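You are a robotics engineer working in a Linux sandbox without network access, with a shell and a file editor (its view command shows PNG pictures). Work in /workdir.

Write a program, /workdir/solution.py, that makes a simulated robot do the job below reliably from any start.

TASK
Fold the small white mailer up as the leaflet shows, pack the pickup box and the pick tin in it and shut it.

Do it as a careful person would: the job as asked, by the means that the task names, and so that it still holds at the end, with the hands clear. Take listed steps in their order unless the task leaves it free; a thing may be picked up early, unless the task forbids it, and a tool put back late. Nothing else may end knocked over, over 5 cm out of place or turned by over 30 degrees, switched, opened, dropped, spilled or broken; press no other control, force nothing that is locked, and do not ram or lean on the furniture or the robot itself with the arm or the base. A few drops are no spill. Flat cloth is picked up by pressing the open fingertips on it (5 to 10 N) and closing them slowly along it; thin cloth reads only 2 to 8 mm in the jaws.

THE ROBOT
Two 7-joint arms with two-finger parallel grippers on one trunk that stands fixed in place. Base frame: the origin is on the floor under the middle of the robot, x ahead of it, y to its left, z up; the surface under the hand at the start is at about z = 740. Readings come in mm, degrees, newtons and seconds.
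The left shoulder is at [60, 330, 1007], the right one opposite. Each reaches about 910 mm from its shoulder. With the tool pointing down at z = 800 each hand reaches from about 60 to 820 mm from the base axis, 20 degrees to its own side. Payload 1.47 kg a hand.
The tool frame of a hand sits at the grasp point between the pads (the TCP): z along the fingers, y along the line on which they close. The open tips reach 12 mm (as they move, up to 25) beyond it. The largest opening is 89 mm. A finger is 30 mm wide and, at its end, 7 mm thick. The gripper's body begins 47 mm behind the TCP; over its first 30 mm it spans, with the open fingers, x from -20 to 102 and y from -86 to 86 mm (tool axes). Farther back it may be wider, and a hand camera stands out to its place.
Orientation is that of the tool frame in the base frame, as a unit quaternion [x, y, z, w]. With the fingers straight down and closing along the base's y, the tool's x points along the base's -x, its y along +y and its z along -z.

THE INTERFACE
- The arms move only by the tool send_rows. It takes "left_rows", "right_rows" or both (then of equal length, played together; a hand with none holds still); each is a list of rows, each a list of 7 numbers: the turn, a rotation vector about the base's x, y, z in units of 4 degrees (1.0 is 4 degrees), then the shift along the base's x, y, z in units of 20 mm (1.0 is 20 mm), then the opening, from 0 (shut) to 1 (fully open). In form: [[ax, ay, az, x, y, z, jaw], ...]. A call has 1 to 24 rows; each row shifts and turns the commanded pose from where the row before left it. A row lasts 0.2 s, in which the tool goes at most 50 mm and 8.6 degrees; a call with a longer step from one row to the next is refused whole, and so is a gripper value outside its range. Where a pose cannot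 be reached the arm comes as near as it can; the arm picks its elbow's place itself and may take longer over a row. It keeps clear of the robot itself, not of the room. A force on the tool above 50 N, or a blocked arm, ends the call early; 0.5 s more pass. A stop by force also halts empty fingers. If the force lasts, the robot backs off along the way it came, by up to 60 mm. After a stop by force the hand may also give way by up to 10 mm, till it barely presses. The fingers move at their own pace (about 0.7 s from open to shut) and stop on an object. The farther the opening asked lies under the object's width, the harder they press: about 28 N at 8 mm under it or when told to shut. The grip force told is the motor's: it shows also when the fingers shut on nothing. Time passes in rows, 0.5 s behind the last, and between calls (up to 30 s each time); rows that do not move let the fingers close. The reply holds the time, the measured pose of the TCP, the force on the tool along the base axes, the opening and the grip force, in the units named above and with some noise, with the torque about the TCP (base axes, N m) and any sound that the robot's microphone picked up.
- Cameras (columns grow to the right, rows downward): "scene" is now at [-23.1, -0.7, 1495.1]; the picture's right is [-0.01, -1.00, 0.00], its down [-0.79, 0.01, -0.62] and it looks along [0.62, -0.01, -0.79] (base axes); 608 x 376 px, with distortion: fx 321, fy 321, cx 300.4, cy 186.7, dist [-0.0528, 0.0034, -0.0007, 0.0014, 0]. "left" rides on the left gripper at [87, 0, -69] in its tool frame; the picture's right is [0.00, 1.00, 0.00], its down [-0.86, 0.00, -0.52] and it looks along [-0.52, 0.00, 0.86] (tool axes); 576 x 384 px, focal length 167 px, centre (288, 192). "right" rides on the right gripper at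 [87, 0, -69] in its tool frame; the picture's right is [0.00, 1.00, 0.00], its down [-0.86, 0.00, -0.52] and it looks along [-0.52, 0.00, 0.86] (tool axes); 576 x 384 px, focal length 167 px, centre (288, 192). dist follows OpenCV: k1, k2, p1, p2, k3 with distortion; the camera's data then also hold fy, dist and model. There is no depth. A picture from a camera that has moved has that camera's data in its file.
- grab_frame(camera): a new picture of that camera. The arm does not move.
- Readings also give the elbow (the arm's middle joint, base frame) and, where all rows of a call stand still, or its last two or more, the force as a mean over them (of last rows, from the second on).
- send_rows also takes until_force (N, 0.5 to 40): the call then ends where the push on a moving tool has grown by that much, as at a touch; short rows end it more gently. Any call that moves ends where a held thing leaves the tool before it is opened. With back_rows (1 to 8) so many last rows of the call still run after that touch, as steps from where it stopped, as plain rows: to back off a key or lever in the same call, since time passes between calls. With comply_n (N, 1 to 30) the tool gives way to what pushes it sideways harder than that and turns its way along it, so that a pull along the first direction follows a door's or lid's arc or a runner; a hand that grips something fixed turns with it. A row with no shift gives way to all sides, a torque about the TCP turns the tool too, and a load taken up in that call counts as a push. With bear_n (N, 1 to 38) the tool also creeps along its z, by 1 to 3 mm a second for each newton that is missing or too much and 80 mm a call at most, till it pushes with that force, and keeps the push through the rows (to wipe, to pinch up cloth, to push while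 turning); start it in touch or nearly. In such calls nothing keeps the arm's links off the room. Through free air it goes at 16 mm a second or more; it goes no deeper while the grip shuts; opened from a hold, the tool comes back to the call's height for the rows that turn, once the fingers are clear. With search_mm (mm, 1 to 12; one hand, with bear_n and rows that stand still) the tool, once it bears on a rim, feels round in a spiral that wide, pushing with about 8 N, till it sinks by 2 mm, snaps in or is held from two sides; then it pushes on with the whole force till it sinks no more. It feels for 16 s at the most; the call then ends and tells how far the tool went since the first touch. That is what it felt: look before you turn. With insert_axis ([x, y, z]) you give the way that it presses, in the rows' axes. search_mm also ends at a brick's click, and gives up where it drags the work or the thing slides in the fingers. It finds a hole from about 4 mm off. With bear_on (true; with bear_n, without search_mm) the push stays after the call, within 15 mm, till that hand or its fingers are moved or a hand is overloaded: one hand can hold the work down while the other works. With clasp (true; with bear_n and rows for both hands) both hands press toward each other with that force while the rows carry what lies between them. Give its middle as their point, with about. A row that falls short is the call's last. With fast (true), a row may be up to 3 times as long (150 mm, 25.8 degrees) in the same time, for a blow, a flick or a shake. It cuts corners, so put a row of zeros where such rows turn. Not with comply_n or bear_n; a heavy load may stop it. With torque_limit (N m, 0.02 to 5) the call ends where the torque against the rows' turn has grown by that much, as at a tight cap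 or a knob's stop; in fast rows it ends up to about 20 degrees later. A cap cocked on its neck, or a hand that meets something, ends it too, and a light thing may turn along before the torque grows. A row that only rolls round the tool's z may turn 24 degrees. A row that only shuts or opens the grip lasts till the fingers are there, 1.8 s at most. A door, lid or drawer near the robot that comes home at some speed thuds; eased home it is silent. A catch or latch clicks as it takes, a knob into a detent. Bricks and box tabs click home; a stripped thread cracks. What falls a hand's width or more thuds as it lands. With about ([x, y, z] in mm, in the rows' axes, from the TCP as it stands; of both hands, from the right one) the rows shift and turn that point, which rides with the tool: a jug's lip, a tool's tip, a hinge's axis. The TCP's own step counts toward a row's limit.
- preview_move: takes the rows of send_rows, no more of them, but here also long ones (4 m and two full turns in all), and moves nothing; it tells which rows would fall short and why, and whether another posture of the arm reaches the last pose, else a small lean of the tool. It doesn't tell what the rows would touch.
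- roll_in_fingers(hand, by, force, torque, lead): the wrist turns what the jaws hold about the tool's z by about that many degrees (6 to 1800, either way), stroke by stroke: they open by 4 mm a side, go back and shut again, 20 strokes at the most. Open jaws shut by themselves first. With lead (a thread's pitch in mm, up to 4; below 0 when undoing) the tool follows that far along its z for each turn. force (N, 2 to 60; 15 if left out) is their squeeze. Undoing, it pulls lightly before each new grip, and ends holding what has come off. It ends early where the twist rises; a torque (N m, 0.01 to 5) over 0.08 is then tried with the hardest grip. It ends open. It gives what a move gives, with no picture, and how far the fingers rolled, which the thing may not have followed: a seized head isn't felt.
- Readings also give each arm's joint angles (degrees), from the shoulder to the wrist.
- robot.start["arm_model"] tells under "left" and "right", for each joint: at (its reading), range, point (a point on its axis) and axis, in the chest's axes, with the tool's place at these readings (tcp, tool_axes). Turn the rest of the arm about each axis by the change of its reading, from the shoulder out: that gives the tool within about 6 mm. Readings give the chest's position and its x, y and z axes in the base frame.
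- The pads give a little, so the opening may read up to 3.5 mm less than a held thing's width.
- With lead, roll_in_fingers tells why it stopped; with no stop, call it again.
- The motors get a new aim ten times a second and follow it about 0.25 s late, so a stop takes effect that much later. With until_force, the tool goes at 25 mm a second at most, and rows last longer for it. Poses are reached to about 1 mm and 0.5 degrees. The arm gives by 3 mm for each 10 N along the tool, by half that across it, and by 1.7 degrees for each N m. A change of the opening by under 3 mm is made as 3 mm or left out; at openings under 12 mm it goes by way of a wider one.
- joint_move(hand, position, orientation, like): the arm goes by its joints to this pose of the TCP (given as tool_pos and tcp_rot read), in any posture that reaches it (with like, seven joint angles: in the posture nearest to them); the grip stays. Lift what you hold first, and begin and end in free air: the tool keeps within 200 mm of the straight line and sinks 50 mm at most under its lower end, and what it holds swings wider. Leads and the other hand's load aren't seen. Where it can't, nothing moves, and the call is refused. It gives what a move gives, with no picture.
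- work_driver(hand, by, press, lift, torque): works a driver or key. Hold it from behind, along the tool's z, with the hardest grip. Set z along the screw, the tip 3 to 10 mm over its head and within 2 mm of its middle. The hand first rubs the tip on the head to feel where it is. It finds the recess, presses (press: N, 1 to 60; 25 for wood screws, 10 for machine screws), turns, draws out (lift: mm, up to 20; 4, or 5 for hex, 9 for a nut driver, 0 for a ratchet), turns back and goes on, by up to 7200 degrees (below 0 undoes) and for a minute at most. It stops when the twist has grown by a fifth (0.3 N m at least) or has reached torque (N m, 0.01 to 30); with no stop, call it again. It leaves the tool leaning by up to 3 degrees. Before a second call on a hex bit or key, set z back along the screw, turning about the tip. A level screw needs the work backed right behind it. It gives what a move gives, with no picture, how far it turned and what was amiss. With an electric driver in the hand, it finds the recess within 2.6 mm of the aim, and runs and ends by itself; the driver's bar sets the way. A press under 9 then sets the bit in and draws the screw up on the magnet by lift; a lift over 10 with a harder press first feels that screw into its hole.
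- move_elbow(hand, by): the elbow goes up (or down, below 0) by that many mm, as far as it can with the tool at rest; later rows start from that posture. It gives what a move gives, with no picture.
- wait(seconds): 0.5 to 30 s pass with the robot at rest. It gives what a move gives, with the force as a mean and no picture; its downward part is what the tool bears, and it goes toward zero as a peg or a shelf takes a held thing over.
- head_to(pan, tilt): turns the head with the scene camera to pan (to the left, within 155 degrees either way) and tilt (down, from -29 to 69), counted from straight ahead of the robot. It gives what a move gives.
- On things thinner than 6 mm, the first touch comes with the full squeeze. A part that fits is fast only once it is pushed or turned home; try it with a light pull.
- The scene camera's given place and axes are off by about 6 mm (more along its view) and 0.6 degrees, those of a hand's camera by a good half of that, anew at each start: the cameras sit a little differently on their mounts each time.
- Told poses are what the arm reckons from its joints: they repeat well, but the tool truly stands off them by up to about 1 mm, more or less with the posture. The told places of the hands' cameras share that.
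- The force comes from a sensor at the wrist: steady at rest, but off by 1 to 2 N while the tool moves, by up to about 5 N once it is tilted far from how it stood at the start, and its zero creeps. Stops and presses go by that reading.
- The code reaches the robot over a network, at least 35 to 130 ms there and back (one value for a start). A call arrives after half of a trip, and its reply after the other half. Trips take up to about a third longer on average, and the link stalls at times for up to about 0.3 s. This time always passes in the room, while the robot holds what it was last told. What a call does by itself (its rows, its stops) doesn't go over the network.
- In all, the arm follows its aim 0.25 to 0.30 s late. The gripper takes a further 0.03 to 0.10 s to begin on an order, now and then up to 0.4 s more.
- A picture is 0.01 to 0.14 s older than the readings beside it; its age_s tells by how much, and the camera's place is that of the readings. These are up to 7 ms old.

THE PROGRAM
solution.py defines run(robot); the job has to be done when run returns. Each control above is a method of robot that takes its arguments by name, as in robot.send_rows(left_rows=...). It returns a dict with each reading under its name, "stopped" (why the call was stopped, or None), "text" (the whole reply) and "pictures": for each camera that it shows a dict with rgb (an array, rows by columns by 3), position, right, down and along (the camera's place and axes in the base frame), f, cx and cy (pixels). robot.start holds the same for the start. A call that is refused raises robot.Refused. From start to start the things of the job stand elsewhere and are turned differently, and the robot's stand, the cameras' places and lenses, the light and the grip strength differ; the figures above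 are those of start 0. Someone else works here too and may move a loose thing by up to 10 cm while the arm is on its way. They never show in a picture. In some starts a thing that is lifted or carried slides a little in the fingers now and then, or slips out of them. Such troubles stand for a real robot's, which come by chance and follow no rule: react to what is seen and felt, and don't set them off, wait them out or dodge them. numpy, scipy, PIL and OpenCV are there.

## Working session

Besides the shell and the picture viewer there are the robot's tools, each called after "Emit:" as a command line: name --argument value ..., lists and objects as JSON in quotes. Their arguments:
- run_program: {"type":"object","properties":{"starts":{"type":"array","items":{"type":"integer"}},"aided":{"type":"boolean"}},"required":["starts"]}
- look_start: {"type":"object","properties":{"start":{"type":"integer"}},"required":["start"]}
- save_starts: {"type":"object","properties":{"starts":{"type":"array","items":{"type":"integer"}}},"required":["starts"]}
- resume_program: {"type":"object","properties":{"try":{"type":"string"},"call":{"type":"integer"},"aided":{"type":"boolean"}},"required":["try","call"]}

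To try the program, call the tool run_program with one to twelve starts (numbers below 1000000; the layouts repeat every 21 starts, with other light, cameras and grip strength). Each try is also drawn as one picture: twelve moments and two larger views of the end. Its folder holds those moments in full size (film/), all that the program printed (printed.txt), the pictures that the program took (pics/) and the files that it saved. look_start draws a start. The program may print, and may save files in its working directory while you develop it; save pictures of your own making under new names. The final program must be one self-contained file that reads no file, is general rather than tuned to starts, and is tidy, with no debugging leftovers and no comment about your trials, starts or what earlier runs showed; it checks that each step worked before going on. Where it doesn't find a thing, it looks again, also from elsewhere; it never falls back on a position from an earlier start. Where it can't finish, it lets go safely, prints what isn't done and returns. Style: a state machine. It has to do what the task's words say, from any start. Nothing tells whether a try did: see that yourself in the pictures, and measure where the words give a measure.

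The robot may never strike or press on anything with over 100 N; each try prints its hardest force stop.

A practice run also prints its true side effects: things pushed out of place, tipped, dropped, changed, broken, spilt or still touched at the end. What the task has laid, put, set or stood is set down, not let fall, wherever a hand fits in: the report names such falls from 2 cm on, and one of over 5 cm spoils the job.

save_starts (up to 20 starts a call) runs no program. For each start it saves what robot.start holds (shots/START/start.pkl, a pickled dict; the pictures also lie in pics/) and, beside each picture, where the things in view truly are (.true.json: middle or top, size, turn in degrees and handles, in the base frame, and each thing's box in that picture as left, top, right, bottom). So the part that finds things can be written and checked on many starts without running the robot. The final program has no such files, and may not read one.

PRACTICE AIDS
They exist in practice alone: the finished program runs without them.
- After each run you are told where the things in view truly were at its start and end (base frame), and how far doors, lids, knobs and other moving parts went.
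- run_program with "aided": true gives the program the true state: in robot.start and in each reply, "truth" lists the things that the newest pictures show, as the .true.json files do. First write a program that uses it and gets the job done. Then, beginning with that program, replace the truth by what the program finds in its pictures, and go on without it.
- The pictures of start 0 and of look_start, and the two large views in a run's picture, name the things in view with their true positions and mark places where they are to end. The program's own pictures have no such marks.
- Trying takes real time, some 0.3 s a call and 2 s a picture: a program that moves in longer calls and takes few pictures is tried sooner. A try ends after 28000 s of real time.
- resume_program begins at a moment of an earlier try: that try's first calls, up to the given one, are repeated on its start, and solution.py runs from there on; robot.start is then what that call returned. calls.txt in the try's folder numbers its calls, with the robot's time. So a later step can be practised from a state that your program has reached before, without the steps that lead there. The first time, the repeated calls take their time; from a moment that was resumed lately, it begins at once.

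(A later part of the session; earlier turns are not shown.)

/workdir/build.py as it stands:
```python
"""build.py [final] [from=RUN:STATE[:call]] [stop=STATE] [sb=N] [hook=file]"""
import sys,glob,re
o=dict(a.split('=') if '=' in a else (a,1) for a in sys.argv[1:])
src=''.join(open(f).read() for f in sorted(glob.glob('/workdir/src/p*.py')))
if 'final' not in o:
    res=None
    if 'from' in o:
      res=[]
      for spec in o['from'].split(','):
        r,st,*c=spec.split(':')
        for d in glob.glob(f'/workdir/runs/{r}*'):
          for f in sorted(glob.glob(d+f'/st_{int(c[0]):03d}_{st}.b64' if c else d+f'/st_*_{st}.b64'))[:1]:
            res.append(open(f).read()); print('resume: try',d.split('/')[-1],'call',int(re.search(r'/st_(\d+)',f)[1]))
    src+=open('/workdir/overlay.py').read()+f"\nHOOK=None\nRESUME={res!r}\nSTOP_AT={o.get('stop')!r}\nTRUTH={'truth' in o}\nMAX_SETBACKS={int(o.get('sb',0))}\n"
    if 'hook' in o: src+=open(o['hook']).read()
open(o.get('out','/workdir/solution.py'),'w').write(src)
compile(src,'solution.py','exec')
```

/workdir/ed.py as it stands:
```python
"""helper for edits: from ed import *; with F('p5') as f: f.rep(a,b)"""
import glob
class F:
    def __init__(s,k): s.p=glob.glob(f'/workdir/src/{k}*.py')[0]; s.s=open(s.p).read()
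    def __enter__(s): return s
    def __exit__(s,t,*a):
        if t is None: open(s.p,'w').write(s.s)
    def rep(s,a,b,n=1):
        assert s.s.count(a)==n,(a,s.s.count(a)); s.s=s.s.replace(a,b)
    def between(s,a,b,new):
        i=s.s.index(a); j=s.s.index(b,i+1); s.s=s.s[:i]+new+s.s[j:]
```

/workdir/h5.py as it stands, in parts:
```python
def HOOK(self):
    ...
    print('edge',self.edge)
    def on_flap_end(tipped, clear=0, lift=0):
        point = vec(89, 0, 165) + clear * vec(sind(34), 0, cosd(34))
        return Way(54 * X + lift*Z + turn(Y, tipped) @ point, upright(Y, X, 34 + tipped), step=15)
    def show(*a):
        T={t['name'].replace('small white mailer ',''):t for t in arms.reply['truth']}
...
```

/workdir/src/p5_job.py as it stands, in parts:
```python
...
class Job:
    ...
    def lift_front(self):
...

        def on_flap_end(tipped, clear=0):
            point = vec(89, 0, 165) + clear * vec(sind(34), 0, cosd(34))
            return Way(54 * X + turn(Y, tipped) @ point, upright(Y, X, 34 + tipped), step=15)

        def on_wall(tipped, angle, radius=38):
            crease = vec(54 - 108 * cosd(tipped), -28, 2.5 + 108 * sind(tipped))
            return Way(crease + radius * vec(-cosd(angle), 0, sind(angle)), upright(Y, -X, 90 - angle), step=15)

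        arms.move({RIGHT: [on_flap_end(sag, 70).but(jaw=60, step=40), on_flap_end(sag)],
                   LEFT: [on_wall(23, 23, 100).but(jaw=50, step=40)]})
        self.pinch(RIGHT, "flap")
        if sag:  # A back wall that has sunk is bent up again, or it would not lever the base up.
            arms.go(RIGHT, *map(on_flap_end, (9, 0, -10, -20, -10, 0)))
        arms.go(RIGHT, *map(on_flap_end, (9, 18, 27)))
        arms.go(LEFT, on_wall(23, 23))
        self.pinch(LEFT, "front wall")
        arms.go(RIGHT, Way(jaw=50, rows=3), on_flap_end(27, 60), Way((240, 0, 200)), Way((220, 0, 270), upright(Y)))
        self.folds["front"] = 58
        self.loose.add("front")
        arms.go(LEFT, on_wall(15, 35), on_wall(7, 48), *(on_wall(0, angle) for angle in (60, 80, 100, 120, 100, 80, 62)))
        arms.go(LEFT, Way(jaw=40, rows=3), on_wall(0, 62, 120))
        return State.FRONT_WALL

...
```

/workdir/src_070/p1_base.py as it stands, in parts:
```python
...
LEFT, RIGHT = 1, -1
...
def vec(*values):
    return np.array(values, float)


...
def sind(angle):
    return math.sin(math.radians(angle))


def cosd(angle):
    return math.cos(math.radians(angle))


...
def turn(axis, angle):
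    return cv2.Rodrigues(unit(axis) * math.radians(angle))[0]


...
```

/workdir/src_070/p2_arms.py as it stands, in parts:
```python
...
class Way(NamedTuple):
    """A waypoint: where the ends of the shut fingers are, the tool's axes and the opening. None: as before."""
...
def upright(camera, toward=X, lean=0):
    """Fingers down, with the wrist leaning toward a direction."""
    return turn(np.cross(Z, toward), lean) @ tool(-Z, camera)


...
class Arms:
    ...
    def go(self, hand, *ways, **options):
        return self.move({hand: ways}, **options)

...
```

```bash
cd /workdir && cat > e7.py <<'E'
from ed import *
with F('p5') as f:
    f.rep('''        def on_flap_end(tipped, clear=0):
            point = vec(89, 0, 165) + clear * vec(sind(34), 0, cosd(34))
            return Way(54 * X + turn(Y, tipped) @ point, upright(Y, X, 34 + tipped), step=15)
''','''        def on_flap_end(tipped, clear=0, lift=0):
            point = vec(89, 0, 165) + clear * vec(sind(34), 0, cosd(34))
            return Way(vec(54 - 0.6 * lift, 0, lift) + turn(Y, tipped) @ point, upright(Y, X, 34 + tipped), step=15)
''')
    f.rep('''        arms.go(RIGHT, *map(on_flap_end, (9, 18, 27)))
''','''        arms.go(RIGHT, on_flap_end(11, lift=8), on_flap_end(22, lift=12), on_flap_end(33, lift=12))
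''')
    f.rep('''on_flap_end(27, 60), Way''','''on_flap_end(33, 60, 12), Way''')
E
python3 e7.py;  python3 build.py sb=6 stop=RIGHT_EARS from=072_start123:LIFT_FRONT
```

```text
resume: try 072_start123 call 55
```

Emit:
resume_program --try "071_start123" --call 56 --aided true

```text
start 123: the program ran to its end; ended at 163 s after 35 calls; force stops 0; side effects: none; picture: runs/077_start123/film.png
truly, at the start (base frame, mm): small white mailer middle [511.0, -25.0, 741.0], turned -99.0 degrees; pickup box middle [515.0, 314.0, 749.0], turned -84.0 degrees; small white mailer inside top [515.0, -26.0, 743.0], turned -99.0 degrees; pick tin middle [503.0, -298.0, 748.0], turned -18.0 degrees; small white mailer right front ear middle [413.0, -120.0, 741.0], turned to -0.0 degrees (shut 90.0, open 0.0); small white mailer right wall top middle [488.0, -174.0, 741.0], turned to 0.0 degrees (shut 90.0, open 0.0); small white mailer right inner wall middle [483.0, -206.0, 741.0], turned to 0.0 degrees (shut 90.0, open 0.0); small white mailer right outer wall middle [493.0, -142.0, 741.0], turned to -0.0 degrees (shut 90.0, open 0.0); small white mailer left front ear middle [447.0, 95.0, 741.0], turned to -0.0 degrees (shut 90.0, open 0.0); small white mailer right back ear middle [576.0, -145.0, 741.0], turned to 0.0 degrees (shut 90.0, open 0.0); small white mailer left inner wall middle [539.0, 156.0, 741.0], turned to 0.0 degrees (shut 90.0, open 0.0); small white mailer left wall top middle [534.0, 124.0, 741.0], turned to 0.0 degrees (shut 90.0, open 0.0); small white mailer front wall middle [429.0, -12.0, 741.0], turned to 0.0 degrees (shut 90.0, open 0.0); small white mailer left outer wall middle [529.0, 92.0, 741.0], turned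 to -0.0 degrees (shut 90.0, open 0.0); small white mailer back wall middle [594.0, -38.0, 741.0], turned to -0.0 degrees (shut 90.0, open 0.0); small white mailer right lid wing middle [660.0, -148.0, 741.0], turned to 0.0 degrees (shut 90.0, open 0.0)
truly, at the end (base frame, mm): small white mailer middle [469.0, 3.0, 741.0], turned -90.0 degrees; pickup box middle [515.0, 314.0, 749.0], turned -84.0 degrees; small white mailer inside top [473.0, 3.0, 743.0], turned -90.0 degrees; pick tin middle [503.0, -298.0, 748.0], turned -18.0 degrees; small white mailer front wall middle [410.0, 3.0, 770.0], turned to 79.5 degrees (shut 90.0, open 0.0); small white mailer left front ear middle [399.0, 108.0, 767.0], turned to -32.0 degrees (shut 90.0, open 0.0); small white mailer left outer wall middle [470.0, 121.0, 742.0], turned to 0.1 degrees (shut 90.0, open 0.0); small white mailer back wall middle [534.0, 2.0, 769.0], turned to 68.3 degrees (shut 90.0, open 0.0); small white mailer left back ear middle [540.0, 110.0, 765.0], turned to -14.5 degrees (shut 90.0, open 0.0); small white mailer left wall top middle [470.0, 153.0, 742.0], turned to 1.1 degrees (shut 90.0, open 0.0); small white mailer right front ear middle [397.0, -102.0, 767.0], turned to -32.0 degrees (shut 90.0, open 0.0); small white mailer lid middle [580.0, 2.0, 836.0], turned to -19.3 degrees (shut 90.0, open 0.0); small white mailer left lid wing middle [581.0, 100.0, 836.0], turned to 0.0 degrees (shut 90.0, open 0.0); small white mailer left inner wall middle [471.0, 186.0, 743.0], turned to 0.9 degrees (shut 90.0, open 0.0); small white mailer right outer wall middle [469.0, -115.0, 742.0], turned to 0.1 degrees (shut 90.0, open 0.0); small white mailer right back ear middle [538.0, -106.0,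 766.0], turned to -14.0 degrees (shut 90.0, open 0.0)
truly, parts that move: small white mailer right front ear turns from 90 (shut) to 0 (open) degrees: -0 at the start, -64.5 to 0.1 on the way, -32 at the end; small white mailer right wall top turns from 90 (shut) to 0 (open) degrees: 0 at the start, 0 to 0 on the way, -0 at the end; small white mailer right inner wall turns from 90 (shut) to 0 (open) degrees: 0 at the start, 0 to 0 on the way, -0 at the end; small white mailer right outer wall turns from 90 (shut) to 0 (open) degrees: -0 at the start, -0 to 0.2 on the way, 0.1 at the end; small white mailer left front ear turns from 90 (shut) to 0 (open) degrees: -0 at the start, -64.5 to 0.3 on the way, -32 at the end; small white mailer right back ear turns from 90 (shut) to 0 (open) degrees: 0 at the start, -19.1 to 0 on the way, -14 at the end; small white mailer left inner wall turns from 90 (shut) to 0 (open) degrees: 0 at the start, 0 to 0.9 on the way, 0.9 at the end; small white mailer left wall top turns from 90 (shut) to 0 (open) degrees: 0 at the start, 0 to 1.2 on the way, 1.1 at the end
stop before RIGHT_EARS call 90 t 162.9 L=-19 B=69 F=80 lbe=-14 rbe=-14 lt=1 rfe=-32 lfe=-32
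end t 162.9 calls 90 T=-0 L=-19 B=69 F=80 lbe=-14 rbe=-14 lt=1 li=1 rfe=-32 lfe=-32
```

```bash
cd /workdir && python3 lg.py 077_start123 0 118 | grep -v "park\|let_go" | cut -c1-200
```

```text
##### 077_start123
===== LIFT_FRONT after call 55 L=-18 B=75 F=1 lbe=-20 rbe=-20
   locate: err -1.2,-1.6,-0.4 before 7.4,-1.2,-0.5
62 lift_front:1299>pinch:1029  |R 143,-2,161 F-0,-1,1 w3.0 # M@445,98,742,-80,0 T=1 B=74
63 lift_front:1302  |R 211,-1,99 F1,0,1 w3.0 # M@445,94,764,-79,20 T=-0 L=-23 B=67 rbe=-14 lbe=-11
64 lift_front:1303  |L -80,-28,59 F-0,-0,-0 w50.3 # M@445,94,763,-79,20
65 lift_front:1304>pinch:1029  |L -80,-28,59 F0,0,0 w3.3 # M@445,94,765,-79,21 B=67
66 lift_front:1305  |R 220,-2,267 F-0,-0,0 w50.0 # M@445,94,764,-80,22 rbe=-10
67 lift_front:1308  |L -71,-28,35 F-0,0,0 w3.0 # M@442,97,742,-80,0 F=62 B=69 rbe=-14 L=-19 lt=1
68 lift_front:1309  |L -110,-28,108 F-0,-0,-0 w40.0 # M@442,97,-80,0 F=56
===== FRONT_WALL after call 68 L=-19 B=69 F=56 lbe=-11 rbe=-14 lt=1
71 front_wall:1314>look_along_the_middle:1276  |L -150,28,150 F-0,0,-0 |R 190,-21,267 F0,0,0.0 # li=1
   locate: err -0.6,-6.0,-0.5 before -0.8,0.4,0.6
76 front_wall:1317  |R 19,27,2 F-2,6,23 # M@443,97,-80,0
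   locate: err 0.4,-1.2,-0.1 before -0.8,-7.0,-0.5
81 front_wall:1320>crease:1036  |L -18,-49,27 F-15,-4,17 |hF5,2,22 # F=146 rfe=-24 lfe=-24
82 front_wall:1320>crease:1040  |L -14,-49,20 F-11,-2,11 |hF5,2,22 # rfe=-64 F=158 lfe=-64
83 front_wall:1320>crease:1042  |L -119,-50,41 F-0,0,-0 |hF5,1,22 # F=80 rfe=-32 lfe=-32
84 front_wall:1322  |L -108,-50,100 F-0,0,-0 w40.0 |R 10,26,266 F-0,-0,-0 # M@441,97,-80,0
===== SQUARE_UP after call 84 L=-19 B=69 F=80 lbe=-14 rbe=-14 lt=1 rfe=-32 lfe=-32
   locate: err -0.9,-4.1,-0.5 before 0.8,0.7,-0.1
88 square_up:1344>grip_front_wall:1329  |L -53,42,22 F-0,0,0 w3.0 # M@440,97,742,-81,0 F=90
89 square_up:1345  |L 52,-30,22 F-0,0,-0 w3.0 # M@469,3,742,0,1
90 square_up:1347>leave_front_wall:1337  |L -54,41,91 F0,0,-1 w30.0 # M@469,3,0,0 F=80
===== RIGHT_EARS after call 90 L=-19 B=69 F=80 lbe=-14 rbe=-14 lt=1 rfe=-32 lfe=-32
```

```bash
cd /workdir; python3 build.py sb=8
```

```text
(no output)
```

Emit:
run_program --starts '[127,129,131,133,135,137,139,141,143,144,145,146]' --aided true

```text
start 127: the program ran to its end; ended at 616 s after 310 calls; force stops 0; side effects: none; picture: runs/078_start127/film.png
truly, at the start (base frame, mm): small white mailer middle [601.0, -127.0, 741.0], turned -80.0 degrees; pickup box middle [706.0, 223.0, 749.0], turned -77.0 degrees; small white mailer inside top [605.0, -126.0, 743.0], turned -80.0 degrees; pick tin middle [650.0, -378.0, 748.0], turned 11.0 degrees; small white mailer right front ear middle [539.0, -248.0, 741.0], turned to -0.0 degrees (shut 90.0, open 0.0); small white mailer front wall middle [519.0, -141.0, 741.0], turned to 0.0 degrees (shut 90.0, open 0.0); small white mailer right outer wall middle [622.0, -243.0, 741.0], turned to -0.0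 degrees (shut 90.0, open 0.0); small white mailer right wall top middle [627.0, -275.0, 741.0], turned to 0.0 degrees (shut 90.0, open 0.0); small white mailer right inner wall middle [633.0, -307.0, 741.0], turned to 0.0 degrees (shut 90.0, open 0.0); small white mailer left front ear middle [501.0, -34.0, 741.0], turned to -0.0 degrees (shut 90.0, open 0.0)
truly, at the end (base frame, mm): small white mailer left wall top middle [542.0, 98.0, 800.0], turned to 93.3 degrees (shut 90.0, open 0.0); small white mailer right wall top middle [540.0, -73.0, 800.0], turned to 91.0 degrees (shut 90.0, open 0.0); small white mailer left outer wall middle [542.0, 101.0, 771.0], turned to 89.5 degrees (shut 90.0, open 0.0); small white mailer right outer wall middle [540.0, -76.0, 771.0], turned to 89.5 degrees (shut 90.0, open 0.0); small white mailer left inner wall middle [542.0, 94.0, 771.0], turned to 86.0 degrees (shut 90.0, open 0.0); small white mailer right inner wall middle [540.0, -69.0, 771.0], turned to 88.3 degrees (shut 90.0, open 0.0); small white mailer lid middle [541.0, 12.0, 798.0], turned to 91.3 degrees (shut 90.0, open 0.0); small white mailer front wall middle [487.0, 13.0, 771.0], turned to 89.2 degrees (shut 90.0, open 0.0); small white mailer tuck flap middle [490.0, 13.0, 770.0], turned to 88.2 degrees (shut 90.0, open 0.0); small white mailer back wall middle [594.0, 12.0, 771.0], turned to 91.2 degrees (shut 90.0, open 0.0); preamp valve middle [548.0, 175.0, 608.0], turned -81.0 degrees; lamp jewel middle [548.0, -280.0, 585.0], turned -90.0 degrees; fuse cap middle [548.0, -200.0, 587.0], turned -90.0 degrees
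truly, parts that move: small white mailer right front ear turns from 90 (shut) to 0 (open) degrees: -0 at the start, -47.8 to 155.6 on the way, 89.5 at the end; small white mailer front wall turns from 90 (shut) to 0 (open) degrees: 0 at the start, -0.2 to 153 on the way, 89.2 at the end; small white mailer right outer wall turns from 90 (shut) to 0 (open) degrees: -0 at the start, -0.7 to 90.4 on the way, 89.5 at the end; small white mailer right wall top turns from 90 (shut) to 0 (open) degrees: 0 at the start, 0 to 99 on the way, 91 at the end; small white mailer right inner wall turns from 90 (shut) to 0 (open) degrees: 0 at the start, 0 to 109.3 on the way, 88.3 at the end; small white mailer left front ear turns from 90 (shut) to 0 (open) degrees: -0 at the start, -47.8 to 156.6 on the way, 89.5 at the end; small white mailer left outer wall turns from 90 (shut) to 0 (open) degrees: -0 at the start, -0 to 90.4 on the way, 89.5 at the end; small white mailer left wall top turns from 90 (shut) to 0 (open) degrees: 0 at the start, 0 to 98.8 on the way, 93.3 at the end
The mailer is folded, packed and shut.
end t 616.4 calls 310 rbe=90 lfe=90 T=88 L=91 B=91 F=90 lbe=90 rfe=90 ro=90 li=86 lt=94 lo=90 rw=88 ri=88 rt=91 lw=91

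start 129: the program ran to its end; ended at 574 s after 293 calls; force stops 1, the hardest at 50 N; side effects: none; picture: runs/078_start129/film.png
truly, at the start (base frame, mm): small white mailer middle [604.0, -25.0, 741.0], turned -84.0 degrees; pickup box middle [601.0, 291.0, 749.0], turned -113.0 degrees; small white mailer inside top [608.0, -24.0, 743.0], turned -84.0 degrees; pick tin middle [610.0, -289.0, 748.0], turned 17.0 degrees; small white mailer left front ear middle [511.0, 75.0, 741.0], turned to -0.0 degrees (shut 90.0, open 0.0); small white mailer left inner wall middle [585.0, 158.0, 741.0], turned to 0.0 degrees (shut 90.0, open 0.0); small white mailer left wall top middle [588.0, 125.0, 741.0], turned to 0.0 degrees (shut 90.0, open 0.0); small white mailer left outer wall middle [591.0, 93.0, 741.0], turned to -0.0 degrees (shut 90.0, open 0.0); small white mailer front wall middle [521.0, -33.0, 741.0], turned to 0.0 degrees (shut 90.0, open 0.0); small white mailer left back ear middle [674.0, 92.0, 741.0], turned to 0.0 degrees (shut 90.0, open 0.0)
truly, at the end (base frame, mm): small white mailer left wall top middle [495.0, 99.0, 800.0], turned to 91.5 degrees (shut 90.0, open 0.0); small white mailer right wall top middle [494.0, -72.0, 801.0], turned to 88.8 degrees (shut 90.0, open 0.0); small white mailer left outer wall middle [495.0, 102.0, 771.0], turned to 89.5 degrees (shut 90.0, open 0.0); small white mailer right outer wall middle [494.0, -75.0, 771.0], turned to 89.5 degrees (shut 90.0, open 0.0); small white mailer left inner wall middle [495.0, 95.0, 771.0], turned to 87.8 degrees (shut 90.0, open 0.0); small white mailer right inner wall middle [494.0, -68.0, 772.0], turned to 90.5 degrees (shut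 90.0, open 0.0); small white mailer lid middle [495.0, 13.0, 798.0], turned to 91.4 degrees (shut 90.0, open 0.0); small white mailer front wall middle [440.0, 14.0, 771.0], turned to 89.2 degrees (shut 90.0, open 0.0); small white mailer tuck flap middle [443.0, 14.0, 770.0], turned to 88.2 degrees (shut 90.0, open 0.0); small white mailer back wall middle [548.0, 13.0, 771.0], turned to 91.1 degrees (shut 90.0, open 0.0); lamp jewel middle [498.0, -180.0, 585.0], turned -90.0 degrees
truly, parts that move: small white mailer left front ear turns from 90 (shut) to 0 (open) degrees: -0 at the start, -53.8 to 159.9 on the way, 89.5 at the end; small white mailer left inner wall turns from 90 (shut) to 0 (open) degrees: 0 at the start, 0 to 110.1 on the way, 87.8 at the end; small white mailer left wall top turns from 90 (shut) to 0 (open) degrees: 0 at the start, 0 to 98.9 on the way, 91.5 at the end; small white mailer left outer wall turns from 90 (shut) to 0 (open) degrees: -0 at the start, -0 to 90.5 on the way, 89.5 at the end; small white mailer front wall turns from 90 (shut) to 0 (open) degrees: 0 at the start, 0 to 154.8 on the way, 89.2 at the end; small white mailer left back ear turns from 90 (shut) to 0 (open) degrees: 0 at the start, -36.6 to 151.6 on the way, 89.5 at the end; small white mailer right outer wall turns from 90 (shut) to 0 (open) degrees: -0 at the start, -0.9 to 90.4 on the way, 89.5 at the end; small white mailer right wall top turns from 90 (shut) to 0 (open) degrees: 0 at the start, 0 to 98.4 on the way, 88.8 at the end
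The mailer is folded, packed and shut.
end t 573.5 calls 293 rbe=90 ro=90 T=88 L=91 B=91 F=89 lbe=90 rfe=90 lfe=90 rt=88 li=87 lt=92 lo=90 rw=88 ri=90 lw=90

start 131: the program ran to its end; ended at 610 s after 311 calls; force stops 0; side effects: none; picture: runs/078_start131/film.png
truly, at the start (base frame, mm): small white mailer middle [603.0, -8.0, 741.0], turned -69.0 degrees; pickup box middle [653.0, 334.0, 749.0], turned -101.0 degrees; small white mailer inside top [606.0, -6.0, 743.0], turned -69.0 degrees; pick tin middle [602.0, -258.0, 748.0], turned -9.0 degrees
truly, at the end (base frame, mm): small white mailer left wall top middle [493.0, 98.0, 800.0], turned to 91.2 degrees (shut 90.0, open 0.0); small white mailer right wall top middle [493.0, -73.0, 801.0], turned to 89.4 degrees (shut 90.0, open 0.0); small white mailer left outer wall middle [493.0, 101.0, 771.0], turned to 89.5 degrees (shut 90.0, open 0.0); small white mailer right outer wall middle [493.0, -76.0, 771.0], turned to 89.5 degrees (shut 90.0, open 0.0); small white mailer left inner wall middle [493.0, 94.0, 771.0], turned to 88.1 degrees (shut 90.0, open 0.0); small white mailer right inner wall middle [493.0, -69.0, 772.0], turned to 89.9 degrees (shut 90.0, open 0.0); small white mailer lid middle [493.0, 13.0, 798.0], turned to 91.3 degrees (shut 90.0, open 0.0); small white mailer front wall middle [438.0, 13.0, 771.0], turned to 89.2 degrees (shut 90.0, open 0.0); small white mailer tuck flap middle [441.0, 13.0, 770.0], turned to 88.3 degrees (shut 90.0, open 0.0); small white mailer back wall middle [546.0, 12.0, 771.0], turned to 91.2 degrees (shut 90.0, open 0.0); preamp valve middle [498.0, 245.0, 608.0], turned -102.0 degrees; preamp valve middle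 [498.0, 325.0, 608.0], turned -81.0 degrees; preamp valve middle [498.0, 165.0, 608.0], turned -82.0 degrees
truly, parts that move: small white mailer right front ear turns from 90 (shut) to 0 (open) degrees: -0 at the start, -48.6 to 152.9 on the way, 89.5 at the end; small white mailer left outer wall turns from 90 (shut) to 0 (open) degrees: -0 at the start, -0 to 90.5 on the way, 89.5 at the end; small white mailer left wall top turns from 90 (shut) to 0 (open) degrees: 0 at the start, 0 to 98.9 on the way, 91.2 at the end; small white mailer left inner wall turns from 90 (shut) to 0 (open) degrees: 0 at the start, 0 to 109.6 on the way, 88.1 at the end; small white mailer left back ear turns from 90 (shut) to 0 (open) degrees: 0 at the start, -24.2 to 152.2 on the way, 89.5 at the end; small white mailer right outer wall turns from 90 (shut) to 0 (open) degrees: -0 at the start, -1.4 to 90.4 on the way, 89.5 at the end; small white mailer right wall top turns from 90 (shut) to 0 (open) degrees: 0 at the start, 0 to 98.7 on the way, 89.4 at the end; small white mailer right inner wall turns from 90 (shut) to 0 (open) degrees: 0 at the start, 0 to 108.1 on the way, 89.9 at the end
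The mailer is folded, packed and shut.
end t 609.7 calls 311 rbe=90 ro=90 T=88 L=91 B=91 F=89 lbe=90 rfe=90 lfe=90 rt=89 li=88 lt=91 lo=90 rw=88 ri=90 lw=90

start 133: the program ran to its end; ended at 602 s after 319 calls; force stops 0; side effects: none; picture: runs/078_start133/film.png
truly, at the start (base frame, mm): small white mailer middle [574.0, -57.0, 741.0], turned -95.0 degrees; pickup box middle [635.0, 258.0, 749.0], turned -74.0 degrees; small white mailer inside top [578.0, -57.0, 743.0], turned -95.0 degrees; pick tin middle [640.0, -342.0, 748.0], turned 30.0 degrees; small white mailer left inner wall middle [591.0, 126.0, 741.0], turned to 0.0 degrees (shut 90.0, open 0.0); small white mailer left wall top middle [588.0, 94.0, 741.0], turned to 0.0 degrees (shut 90.0, open 0.0); mailer leaflet middle [826.0, 366.0, 873.0], turned -99.0 degrees; small white mailer left outer wall middle [585.0, 61.0, 741.0], turned to -0.0 degrees (shut 90.0, open 0.0); small white mailer left back ear middle [666.0, 44.0, 741.0], turned to 0.0 degrees (shut 90.0, open 0.0); small white mailer left front ear middle [503.0, 59.0, 741.0], turned to -0.0 degrees (shut 90.0, open 0.0); small white mailer left lid wing middle [749.0, 26.0, 741.0], turned to 0.0 degrees (shut 90.0, open 0.0); small white mailer back wall middle [658.0, -64.0, 741.0], turned to -0.0 degrees (shut 90.0, open 0.0); small white mailer front wall middle [492.0, -49.0, 741.0], turned to 0.0 degrees (shut 90.0, open 0.0); small white mailer lid middle [739.0, -72.0, 741.0], turned to -0.0 degrees (shut 90.0, open 0.0); valve tray middle [575.0, 145.0, 579.0], turned -90.0 degrees; amplifier chassis middle [570.0, 455.0, 624.0], turned -90.0 degrees
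truly, at the end (base frame, mm): small white mailer left wall top middle [495.0, 99.0, 800.0], turned to 91.4 degrees (shut 90.0, open 0.0); small white mailer right wall top middle [494.0, -72.0, 800.0], turned to 92.4 degrees (shut 90.0, open 0.0); small white mailer left outer wall middle [495.0, 102.0, 771.0], turned to 89.5 degrees (shut 90.0, open 0.0); small white mailer right outer wall middle [494.0, -75.0, 771.0], turned to 89.5 degrees (shut 90.0, open 0.0); small white mailer left inner wall middle [495.0, 95.0, 771.0], turned to 87.9 degrees (shut 90.0, open 0.0); small white mailer right inner wall middle [494.0, -68.0, 771.0], turned to 86.9 degrees (shut 90.0, open 0.0); small white mailer lid middle [495.0, 13.0, 798.0], turned to 91.3 degrees (shut 90.0, open 0.0); small white mailer front wall middle [440.0, 14.0, 771.0], turned to 89.2 degrees (shut 90.0, open 0.0); small white mailer tuck flap middle [443.0, 14.0, 770.0], turned to 88.2 degrees (shut 90.0, open 0.0); small white mailer back wall middle [548.0, 13.0, 771.0], turned to 91.2 degrees (shut 90.0, open 0.0); mailer leaflet middle [826.0, 366.0, 873.0], turned -99.0 degrees; lamp jewel middle [498.0, -230.0, 585.0], turned -90.0 degrees; fuse cap middle [498.0, -150.0, 587.0], turned -90.0 degrees
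truly, parts that move: small white mailer left inner wall turns from 90 (shut) to 0 (open) degrees: 0 at the start, 0 to 109.8 on the way, 87.9 at the end; small white mailer left wall top turns from 90 (shut) to 0 (open) degrees: 0 at the start, 0 to 98.9 on the way, 91.4 at the end; small white mailer left outer wall turns from 90 (shut) to 0 (open) degrees: -0 at the start, -0 to 90.5 on the way, 89.5 at the end; small white mailer left back ear turns from 90 (shut) to 0 (open) degrees: 0 at the start, -34.3 to 152.6 on the way, 89.5 at the end; small white mailer left front ear turns from 90 (shut) to 0 (open) degrees: -0 at the start, -44.9 to 152.3 on the way, 89.5 at the end; small white mailer left lid wing turns from 90 (shut) to 0 (open) degrees: 0 at the start, -0.2 to 172 on the way, 89.9 at the end; small white mailer back wall turns from 90 (shut) to 0 (open) degrees: -0 at the start, -0 to 149.3 on the way, 91.2 at the end; small white mailer front wall turns from 90 (shut) to 0 (open) degrees: 0 at the start, -0.1 to 152.3 on the way, 89.2 at the end
The mailer is folded, packed and shut.
end t 602.0 calls 319 ro=90 rbe=90 T=88 L=91 B=91 F=90 lbe=90 rfe=90 lfe=90 rt=92 li=88 lt=92 lo=90 rw=88 ri=87 lw=90

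start 135: the program ran to its end; ended at 608 s after 315 calls; force stops 0; side effects: none; picture: runs/078_start135/film.png
truly, at the start (base frame, mm): small white mailer middle [599.0, -135.0, 741.0], turned -90.0 degrees; pickup box middle [603.0, 231.0, 749.0], turned -111.0 degrees; small white mailer inside top [603.0, -135.0, 743.0], turned -90.0 degrees; pick tin middle [622.0, -406.0, 748.0], turned 3.0 degrees; small white mailer right front ear middle [517.0, -244.0, 741.0], turned to -0.0 degrees (shut 90.0, open 0.0); small white mailer right wall top middle [599.0, -286.0, 741.0], turned to 0.0 degrees (shut 90.0, open 0.0); small white mailer right inner wall middle [599.0, -318.0, 741.0], turned to 0.0 degrees (shut 90.0, open 0.0); small white mailer right outer wall middle [599.0, -253.0, 741.0], turned to -0.0 degrees (shut 90.0, open 0.0); small white mailer front wall middle [516.0, -135.0, 741.0], turned to 0.0 degrees (shut 90.0, open 0.0); small white mailer right back ear middle [681.0, -243.0, 741.0], turned to 0.0 degrees (shut 90.0, open 0.0); small white mailer left front ear middle [517.0, -26.0, 741.0], turned to -0.0 degrees (shut 90.0, open 0.0); small white mailer left inner wall middle [599.0, 48.0, 741.0], turned to 0.0 degrees (shut 90.0, open 0.0); small white mailer back wall middle [683.0, -135.0, 741.0], turned to -0.0 degrees (shut 90.0, open 0.0); small white mailer left wall top middle [599.0, 16.0, 741.0], turned to 0.0 degrees (shut 90.0, open 0.0); small white mailer left outer wall middle [599.0, -17.0, 741.0], turned to -0.0 degrees (shut 90.0, open 0.0); small white mailer right lid wing middle [765.0, -233.0, 741.0], turned to 0.0 degrees (shut 90.0, open 0.0)
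truly, at the end (base frame, mm): small white mailer left wall top middle [493.0, 97.0, 800.0], turned to 92.3 degrees (shut 90.0, open 0.0); small white mailer right wall top middle [491.0, -73.0, 801.0], turned to 88.3 degrees (shut 90.0, open 0.0); small white mailer left outer wall middle [493.0, 100.0, 771.0], turned to 89.5 degrees (shut 90.0, open 0.0); small white mailer right outer wall middle [491.0, -77.0, 771.0], turned to 89.5 degrees (shut 90.0, open 0.0); small white mailer left inner wall middle [493.0, 93.0, 771.0], turned to 87.0 degrees (shut 90.0, open 0.0); small white mailer right inner wall middle [491.0, -70.0, 772.0], turned to 91.0 degrees (shut 90.0, open 0.0); small white mailer lid middle [492.0, 12.0, 798.0], turned to 91.3 degrees (shut 90.0, open 0.0); small white mailer front wall middle [437.0, 12.0, 771.0], turned to 89.2 degrees (shut 90.0, open 0.0); small white mailer tuck flap middle [440.0, 12.0, 770.0], turned to 88.2 degrees (shut 90.0, open 0.0); small white mailer back wall middle [545.0, 11.0, 771.0], turned to 91.2 degrees (shut 90.0, open 0.0); preamp valve middle [498.0, 175.0, 608.0], turned -81.0 degrees; lamp jewel middle [498.0, -280.0, 585.0], turned -90.0 degrees; fuse cap middle [498.0, -200.0, 587.0], turned -90.0 degrees; preamp valve middle [498.0, 95.0, 608.0], turned -102.0 degrees
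truly, parts that move: small white mailer right front ear turns from 90 (shut) to 0 (open) degrees: -0 at the start, -53.5 to 154.3 on the way, 89.5 at the end; small white mailer right wall top turns from 90 (shut) to 0 (open) degrees: 0 at the start, 0 to 98 on the way, 88.3 at the end; small white mailer right inner wall turns from 90 (shut) to 0 (open) degrees: 0 at the start, 0 to 109.9 on the way, 91 at the end; small white mailer right outer wall turns from 90 (shut) to 0 (open) degrees: -0 at the start, -1.9 to 90.4 on the way, 89.5 at the end; small white mailer front wall turns from 90 (shut) to 0 (open) degrees: 0 at the start, 0 to 154.5 on the way, 89.2 at the end; small white mailer right back ear turns from 90 (shut) to 0 (open) degrees: 0 at the start, -41.1 to 153.9 on the way, 89.5 at the end; small white mailer left front ear turns from 90 (shut) to 0 (open) degrees: -0 at the start, -53.5 to 156 on the way, 89.5 at the end; small white mailer left inner wall turns from 90 (shut) to 0 (open) degrees: 0 at the start, 0 to 109.4 on the way, 87 at the end
The mailer is folded, packed and shut.
end t 608.0 calls 315 ro=90 rbe=90 T=88 L=91 B=91 F=90 lbe=90 rfe=90 lfe=90 lo=90 rt=88 li=87 lt=92 rw=88 ri=91 lw=90

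start 137: the program ran to its end; ended at 604 s after 312 calls; force stops 2, the hardest at 50 N; side effects: none; picture: runs/078_start137/film.png
truly, at the start (base frame, mm): small white mailer middle [477.0, 61.0, 741.0], turned -75.0 degrees; pickup box middle [517.0, 435.0, 749.0], turned -95.0 degrees; small white mailer inside top [481.0, 62.0, 743.0], turned -75.0 degrees; pick tin middle [517.0, -207.0, 748.0], turned 10.0 degrees; small white mailer left inner wall middle [429.0, 237.0, 741.0], turned to 0.0 degrees (shut 90.0, open 0.0); small white mailer right front ear middle [426.0, -66.0, 741.0], turned to -0.0 degrees (shut 90.0, open 0.0); small white mailer left wall top middle [438.0, 206.0, 741.0], turned to 0.0 degrees (shut 90.0, open 0.0); small white mailer right outer wall middle [508.0, -53.0, 741.0], turned to -0.0 degrees (shut 90.0, open 0.0); small white mailer right wall top middle [517.0, -85.0, 741.0], turned to 0.0 degrees (shut 90.0, open 0.0); small white mailer right inner wall middle [525.0, -116.0, 741.0], turned to 0.0 degrees (shut 90.0, open 0.0); small white mailer left back ear middle [528.0, 187.0, 741.0], turned to 0.0 degrees (shut 90.0, open 0.0); small white mailer left outer wall middle [446.0, 174.0, 741.0], turned to -0.0 degrees (shut 90.0, open 0.0); small white mailer front wall middle [397.0, 39.0, 741.0], turned to 0.0 degrees (shut 90.0, open 0.0); small white mailer right back ear middle [585.0, -23.0, 741.0], turned to 0.0 degrees (shut 90.0, open 0.0); small white mailer left lid wing middle [611.0, 199.0, 741.0], turned to 0.0 degrees (shut 90.0, open 0.0); small white mailer left front ear middle [369.0, 144.0, 741.0], turned to -0.0 degrees (shut 90.0, open 0.0)
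truly, at the end (base frame, mm): small white mailer left wall top middle [474.0, 98.0, 800.0], turned to 93.4 degrees (shut 90.0, open 0.0); small white mailer right wall top middle [473.0, -73.0, 800.0], turned to 93.6 degrees (shut 90.0, open 0.0); small white mailer left outer wall middle [474.0, 101.0, 771.0], turned to 89.5 degrees (shut 90.0, open 0.0); small white mailer right outer wall middle [473.0, -76.0, 771.0], turned to 89.5 degrees (shut 90.0, open 0.0); small white mailer left inner wall middle [474.0, 94.0, 771.0], turned to 85.9 degrees (shut 90.0, open 0.0); small white mailer right inner wall middle [473.0, -69.0, 771.0], turned to 85.7 degrees (shut 90.0, open 0.0); small white mailer lid middle [474.0, 13.0, 798.0], turned to 91.3 degrees (shut 90.0, open 0.0); small white mailer front wall middle [419.0, 13.0, 771.0], turned to 89.2 degrees (shut 90.0, open 0.0); small white mailer tuck flap middle [422.0, 13.0, 770.0], turned to 88.2 degrees (shut 90.0, open 0.0); small white mailer back wall middle [527.0, 12.0, 771.0], turned to 91.2 degrees (shut 90.0, open 0.0); mailer leaflet middle [741.0, 490.0, 873.0], turned -96.0 degrees; valve tray middle [475.0, 295.0, 579.0], turned -90.0 degrees
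truly, parts that move: small white mailer left inner wall turns from 90 (shut) to 0 (open) degrees: 0 at the start, 0 to 109.1 on the way, 85.9 at the end; small white mailer right front ear turns from 90 (shut) to 0 (open) degrees: -0 at the start, -52.9 to 157.1 on the way, 89.5 at the end; small white mailer left wall top turns from 90 (shut) to 0 (open) degrees: 0 at the start, 0 to 99.1 on the way, 93.4 at the end; small white mailer right outer wall turns from 90 (shut) to 0 (open) degrees: -0 at the start, -0 to 90.4 on the way, 89.5 at the end; small white mailer right wall top turns from 90 (shut) to 0 (open) degrees: 0 at the start, 0 to 98.8 on the way, 93.6 at the end; small white mailer right inner wall turns from 90 (shut) to 0 (open) degrees: 0 at the start, 0 to 108.7 on the way, 85.7 at the end; small white mailer left back ear turns from 90 (shut) to 0 (open) degrees: 0 at the start, -27.8 to 149.5 on the way, 89.5 at the end; small white mailer left outer wall turns from 90 (shut) to 0 (open) degrees: -0 at the start, -0 to 90.5 on the way, 89.5 at the end
The mailer is folded, packed and shut.
end t 603.6 calls 312 rbe=90 T=88 L=91 B=91 F=89 lbe=90 rfe=90 lfe=90 ro=90 rt=94 li=86 lt=94 lo=90 rw=88 ri=86 lw=90

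start 139: the program ran to its end; ended at 626 s after 325 calls; force stops 0; side effects: none; picture: runs/078_start139/film.png
truly, at the start (base frame, mm): small white mailer middle [545.0, 4.0, 741.0], turned -95.0 degrees; pickup box middle [581.0, 384.0, 749.0], turned -105.0 degrees; small white mailer inside top [549.0, 4.0, 743.0], turned -95.0 degrees; pick tin middle [580.0, -260.0, 748.0], turned 0.0 degrees; small white mailer left front ear middle [473.0, 120.0, 741.0], turned to -0.0 degrees (shut 90.0, open 0.0); small white mailer left wall top middle [558.0, 155.0, 741.0], turned to 0.0 degrees (shut 90.0, open 0.0); small white mailer left outer wall middle [555.0, 122.0, 741.0], turned to -0.0 degrees (shut 90.0, open 0.0); small white mailer left inner wall middle [561.0, 187.0, 741.0], turned to 0.0 degrees (shut 90.0, open 0.0); small white mailer front wall middle [462.0, 12.0, 741.0], turned to 0.0 degrees (shut 90.0, open 0.0); small white mailer left back ear middle [636.0, 105.0, 741.0], turned to 0.0 degrees (shut 90.0, open 0.0); small white mailer right front ear middle [454.0, -97.0, 741.0], turned to -0.0 degrees (shut 90.0, open 0.0); small white mailer right inner wall middle [529.0, -178.0, 741.0], turned to 0.0 degrees (shut 90.0, open 0.0); small white mailer right wall top middle [532.0, -146.0, 741.0], turned to 0.0 degrees (shut 90.0, open 0.0); small white mailer right outer wall middle [535.0, -113.0, 741.0], turned to -0.0 degrees (shut 90.0, open 0.0); small white mailer back wall middle [628.0, -3.0, 741.0], turned to -0.0 degrees (shut 90.0, open 0.0); small white mailer left lid wing middle [719.0, 88.0, 741.0], turned to 0.0 degrees (shut 90.0, open 0.0)
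truly, at the end (base frame, mm): small white mailer right wall top middle [480.0, -74.0, 800.0], turned to 93.4 degrees (shut 90.0, open 0.0); small white mailer left wall top middle [482.0, 97.0, 801.0], turned to 88.4 degrees (shut 90.0, open 0.0); small white mailer right outer wall middle [480.0, -77.0, 771.0], turned to 89.5 degrees (shut 90.0, open 0.0); small white mailer left outer wall middle [482.0, 100.0, 771.0], turned to 89.5 degrees (shut 90.0, open 0.0); small white mailer left inner wall middle [482.0, 93.0, 772.0], turned to 90.9 degrees (shut 90.0, open 0.0); small white mailer right inner wall middle [480.0, -70.0, 771.0], turned to 85.9 degrees (shut 90.0, open 0.0); small white mailer lid middle [481.0, 11.0, 798.0], turned to 91.3 degrees (shut 90.0, open 0.0); small white mailer front wall middle [426.0, 12.0, 771.0], turned to 89.2 degrees (shut 90.0, open 0.0); small white mailer tuck flap middle [429.0, 12.0, 770.0], turned to 88.3 degrees (shut 90.0, open 0.0); small white mailer back wall middle [534.0, 11.0, 771.0], turned to 91.2 degrees (shut 90.0, open 0.0); mailer leaflet middle [791.0, 475.0, 873.0], turned -88.0 degrees
truly, parts that move: small white mailer left front ear turns from 90 (shut) to 0 (open) degrees: -0 at the start, -56.3 to 156.2 on the way, 89.5 at the end; small white mailer left wall top turns from 90 (shut) to 0 (open) degrees: 0 at the start, 0 to 98.9 on the way, 88.4 at the end; small white mailer left outer wall turns from 90 (shut) to 0 (open) degrees: -0 at the start, -0 to 90.5 on the way, 89.5 at the end; small white mailer left inner wall turns from 90 (shut) to 0 (open) degrees: 0 at the start, 0 to 109.5 on the way, 90.9 at the end; small white mailer front wall turns from 90 (shut) to 0 (open) degrees: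 0 at the start, 0 to 155.3 on the way, 89.2 at the end; small white mailer left back ear turns from 90 (shut) to 0 (open) degrees: 0 at the start, -40.5 to 148.8 on the way, 89.5 at the end; small white mailer right front ear turns from 90 (shut) to 0 (open) degrees: -0 at the start, -56.3 to 157.1 on the way, 89.5 at the end; small white mailer right inner wall turns from 90 (shut) to 0 (open) degrees: 0 at the start, 0 to 109.4 on the way, 85.9 at the end
call 24 TURN_BLANK: the thing slipped out of the fingers
The mailer is folded, packed and shut.
end t 625.6 calls 325 T=88 L=91 B=91 F=90 lbe=90 rbe=90 ro=90 rfe=90 lfe=90 li=91 lt=88 lo=90 rw=90 ri=86 rt=94 lw=90

start 141: the program ran to its end; ended at 668 s after 342 calls; force stops 0; side effects: none; picture: runs/078_start141/film.png
truly, at the start (base frame, mm): small white mailer middle [492.0, -144.0, 741.0], turned -53.0 degrees; pickup box middle [542.0, 209.0, 749.0], turned -119.0 degrees; small white mailer inside top [495.0, -142.0, 743.0], turned -53.0 degrees; pick tin middle [509.0, -405.0, 748.0], turned 17.0 degrees; small white mailer left inner wall middle [381.0, 1.0, 741.0], turned to 0.0 degrees (shut 90.0, open 0.0); small white mailer left wall top middle [400.0, -25.0, 741.0], turned to 0.0 degrees (shut 90.0, open 0.0); small white mailer left outer wall middle [420.0, -51.0, 741.0], turned to -0.0 degrees (shut 90.0, open 0.0); small white mailer front wall middle [426.0, -195.0, 741.0], turned to 0.0 degrees (shut 90.0, open 0.0); small white mailer left back ear middle [491.0, -8.0, 741.0], turned to 0.0 degrees (shut 90.0, open 0.0); small white mailer right front ear middle [493.0, -281.0, 741.0], turned to -0.0 degrees (shut 90.0, open 0.0); small white mailer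 left front ear middle [361.0, -108.0, 741.0], turned to -0.0 degrees (shut 90.0, open 0.0); small white mailer left lid wing middle [564.0, 35.0, 741.0], turned to 0.0 degrees (shut 90.0, open 0.0); small white mailer right outer wall middle [564.0, -238.0, 741.0], turned to -0.0 degrees (shut 90.0, open 0.0); small white mailer back wall middle [559.0, -94.0, 741.0], turned to -0.0 degrees (shut 90.0, open 0.0); small white mailer right wall top middle [584.0, -264.0, 741.0], turned to 0.0 degrees (shut 90.0, open 0.0); small white mailer right inner wall middle [603.0, -290.0, 741.0], turned to 0.0 degrees (shut 90.0, open 0.0)
truly, at the end (base frame, mm): small white mailer left wall top middle [465.0, 97.0, 800.0], turned to 92.3 degrees (shut 90.0, open 0.0); small white mailer right wall top middle [465.0, -73.0, 801.0], turned to 85.1 degrees (shut 90.0, open 0.0); small white mailer left outer wall middle [465.0, 101.0, 771.0], turned to 89.5 degrees (shut 90.0, open 0.0); small white mailer right outer wall middle [465.0, -76.0, 771.0], turned to 89.5 degrees (shut 90.0, open 0.0); small white mailer left inner wall middle [465.0, 94.0, 771.0], turned to 87.0 degrees (shut 90.0, open 0.0); small white mailer right inner wall middle [465.0, -69.0, 772.0], turned to 94.1 degrees (shut 90.0, open 0.0); small white mailer lid middle [466.0, 12.0, 798.0], turned to 91.3 degrees (shut 90.0, open 0.0); small white mailer front wall middle [411.0, 12.0, 771.0], turned to 89.2 degrees (shut 90.0, open 0.0); small white mailer tuck flap middle [414.0, 12.0, 770.0], turned to 88.3 degrees (shut 90.0, open 0.0); small white mailer back wall middle [519.0, 12.0, 771.0], turned to 91.2 degrees (shut 90.0, open 0.0); mailer leaflet middle [760.0, 296.0, 873.0], turned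 -86.0 degrees; amplifier chassis middle [470.0, 405.0, 624.0], turned -90.0 degrees; fittings tray middle [475.0, -200.0, 578.0], turned -90.0 degrees
truly, parts that move: small white mailer left inner wall turns from 90 (shut) to 0 (open) degrees: 0 at the start, 0 to 109.9 on the way, 87 at the end; small white mailer left wall top turns from 90 (shut) to 0 (open) degrees: 0 at the start, 0 to 98.6 on the way, 92.3 at the end; small white mailer left outer wall turns from 90 (shut) to 0 (open) degrees: -0 at the start, -0 to 90.5 on the way, 89.5 at the end; small white mailer front wall turns from 90 (shut) to 0 (open) degrees: 0 at the start, 0 to 155.6 on the way, 89.2 at the end; small white mailer left back ear turns from 90 (shut) to 0 (open) degrees: 0 at the start, -48.8 to 151.1 on the way, 89.5 at the end; small white mailer right front ear turns from 90 (shut) to 0 (open) degrees: -0 at the start, -57 to 156 on the way, 89.5 at the end; small white mailer left front ear turns from 90 (shut) to 0 (open) degrees: -0 at the start, -57 to 154.5 on the way, 89.5 at the end; small white mailer left lid wing turns from 90 (shut) to 0 (open) degrees: 0 at the start, -0.1 to 172 on the way, 90.6 at the end
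call 266 PACK_TIN: the thing slipped out of the fingers
The mailer is folded, packed and shut.
end t 668.3 calls 342 lfe=90 rbe=90 T=88 L=91 B=91 F=90 lbe=90 rfe=90 ro=90 rt=85 li=87 lt=93 lo=90 rw=88 ri=94 lw=91

start 143: the program ran to its end; ended at 611 s after 312 calls; force stops 1, the hardest at 50 N; side effects: none; picture: runs/078_start143/film.png
truly, at the start (base frame, mm): small white mailer middle [554.0, -9.0, 741.0], turned -107.0 degrees; pickup box middle [599.0, 374.0, 749.0], turned -75.0 degrees; small white mailer inside top [558.0, -10.0, 743.0], turned -107.0 degrees; pick tin middle [591.0, -258.0, 748.0], turned 11.0 degrees; small white mailer right front ear middle [443.0, -88.0, 741.0], turned to -0.0 degrees (shut 90.0, open 0.0); small white mailer right wall top middle [509.0, -153.0, 741.0], turned to 0.0 degrees (shut 90.0, open 0.0); small white mailer right inner wall middle [499.0, -183.0, 741.0], turned to 0.0 degrees (shut 90.0, open 0.0); small white mailer right outer wall middle [519.0, -121.0, 741.0], turned to -0.0 degrees (shut 90.0, open 0.0); small white mailer left front ear middle [508.0, 120.0, 741.0], turned to -0.0 degrees (shut 90.0, open 0.0); small white mailer right back ear middle [600.0, -137.0, 741.0], turned to 0.0 degrees (shut 90.0, open 0.0); small white mailer front wall middle [474.0, 16.0, 741.0], turned to 0.0 degrees (shut 90.0, open 0.0); small white mailer left wall top middle [599.0, 135.0, 741.0], turned to 0.0 degrees (shut 90.0, open 0.0); small white mailer left outer wall middle [589.0, 104.0, 741.0], turned to -0.0 degrees (shut 90.0, open 0.0); small white mailer left inner wall middle [609.0, 166.0, 741.0], turned to 0.0 degrees (shut 90.0, open 0.0); small white mailer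 back wall middle [634.0, -34.0, 741.0], turned to -0.0 degrees (shut 90.0, open 0.0); small white mailer right lid wing middle [683.0, -152.0, 741.0], turned to 0.0 degrees (shut 90.0, open 0.0)
truly, at the end (base frame, mm): small white mailer left wall top middle [482.0, 98.0, 801.0], turned to 89.8 degrees (shut 90.0, open 0.0); small white mailer right wall top middle [480.0, -73.0, 801.0], turned to 88.0 degrees (shut 90.0, open 0.0); small white mailer left outer wall middle [482.0, 101.0, 771.0], turned to 89.5 degrees (shut 90.0, open 0.0); small white mailer right outer wall middle [480.0, -76.0, 771.0], turned to 89.5 degrees (shut 90.0, open 0.0); small white mailer left inner wall middle [482.0, 94.0, 772.0], turned to 89.5 degrees (shut 90.0, open 0.0); small white mailer right inner wall middle [480.0, -69.0, 772.0], turned to 91.3 degrees (shut 90.0, open 0.0); small white mailer lid middle [482.0, 12.0, 798.0], turned to 91.3 degrees (shut 90.0, open 0.0); small white mailer front wall middle [427.0, 13.0, 771.0], turned to 89.2 degrees (shut 90.0, open 0.0); small white mailer tuck flap middle [430.0, 13.0, 770.0], turned to 88.2 degrees (shut 90.0, open 0.0); small white mailer back wall middle [535.0, 12.0, 771.0], turned to 91.2 degrees (shut 90.0, open 0.0); mailer leaflet middle [784.0, 429.0, 873.0], turned -97.0 degrees
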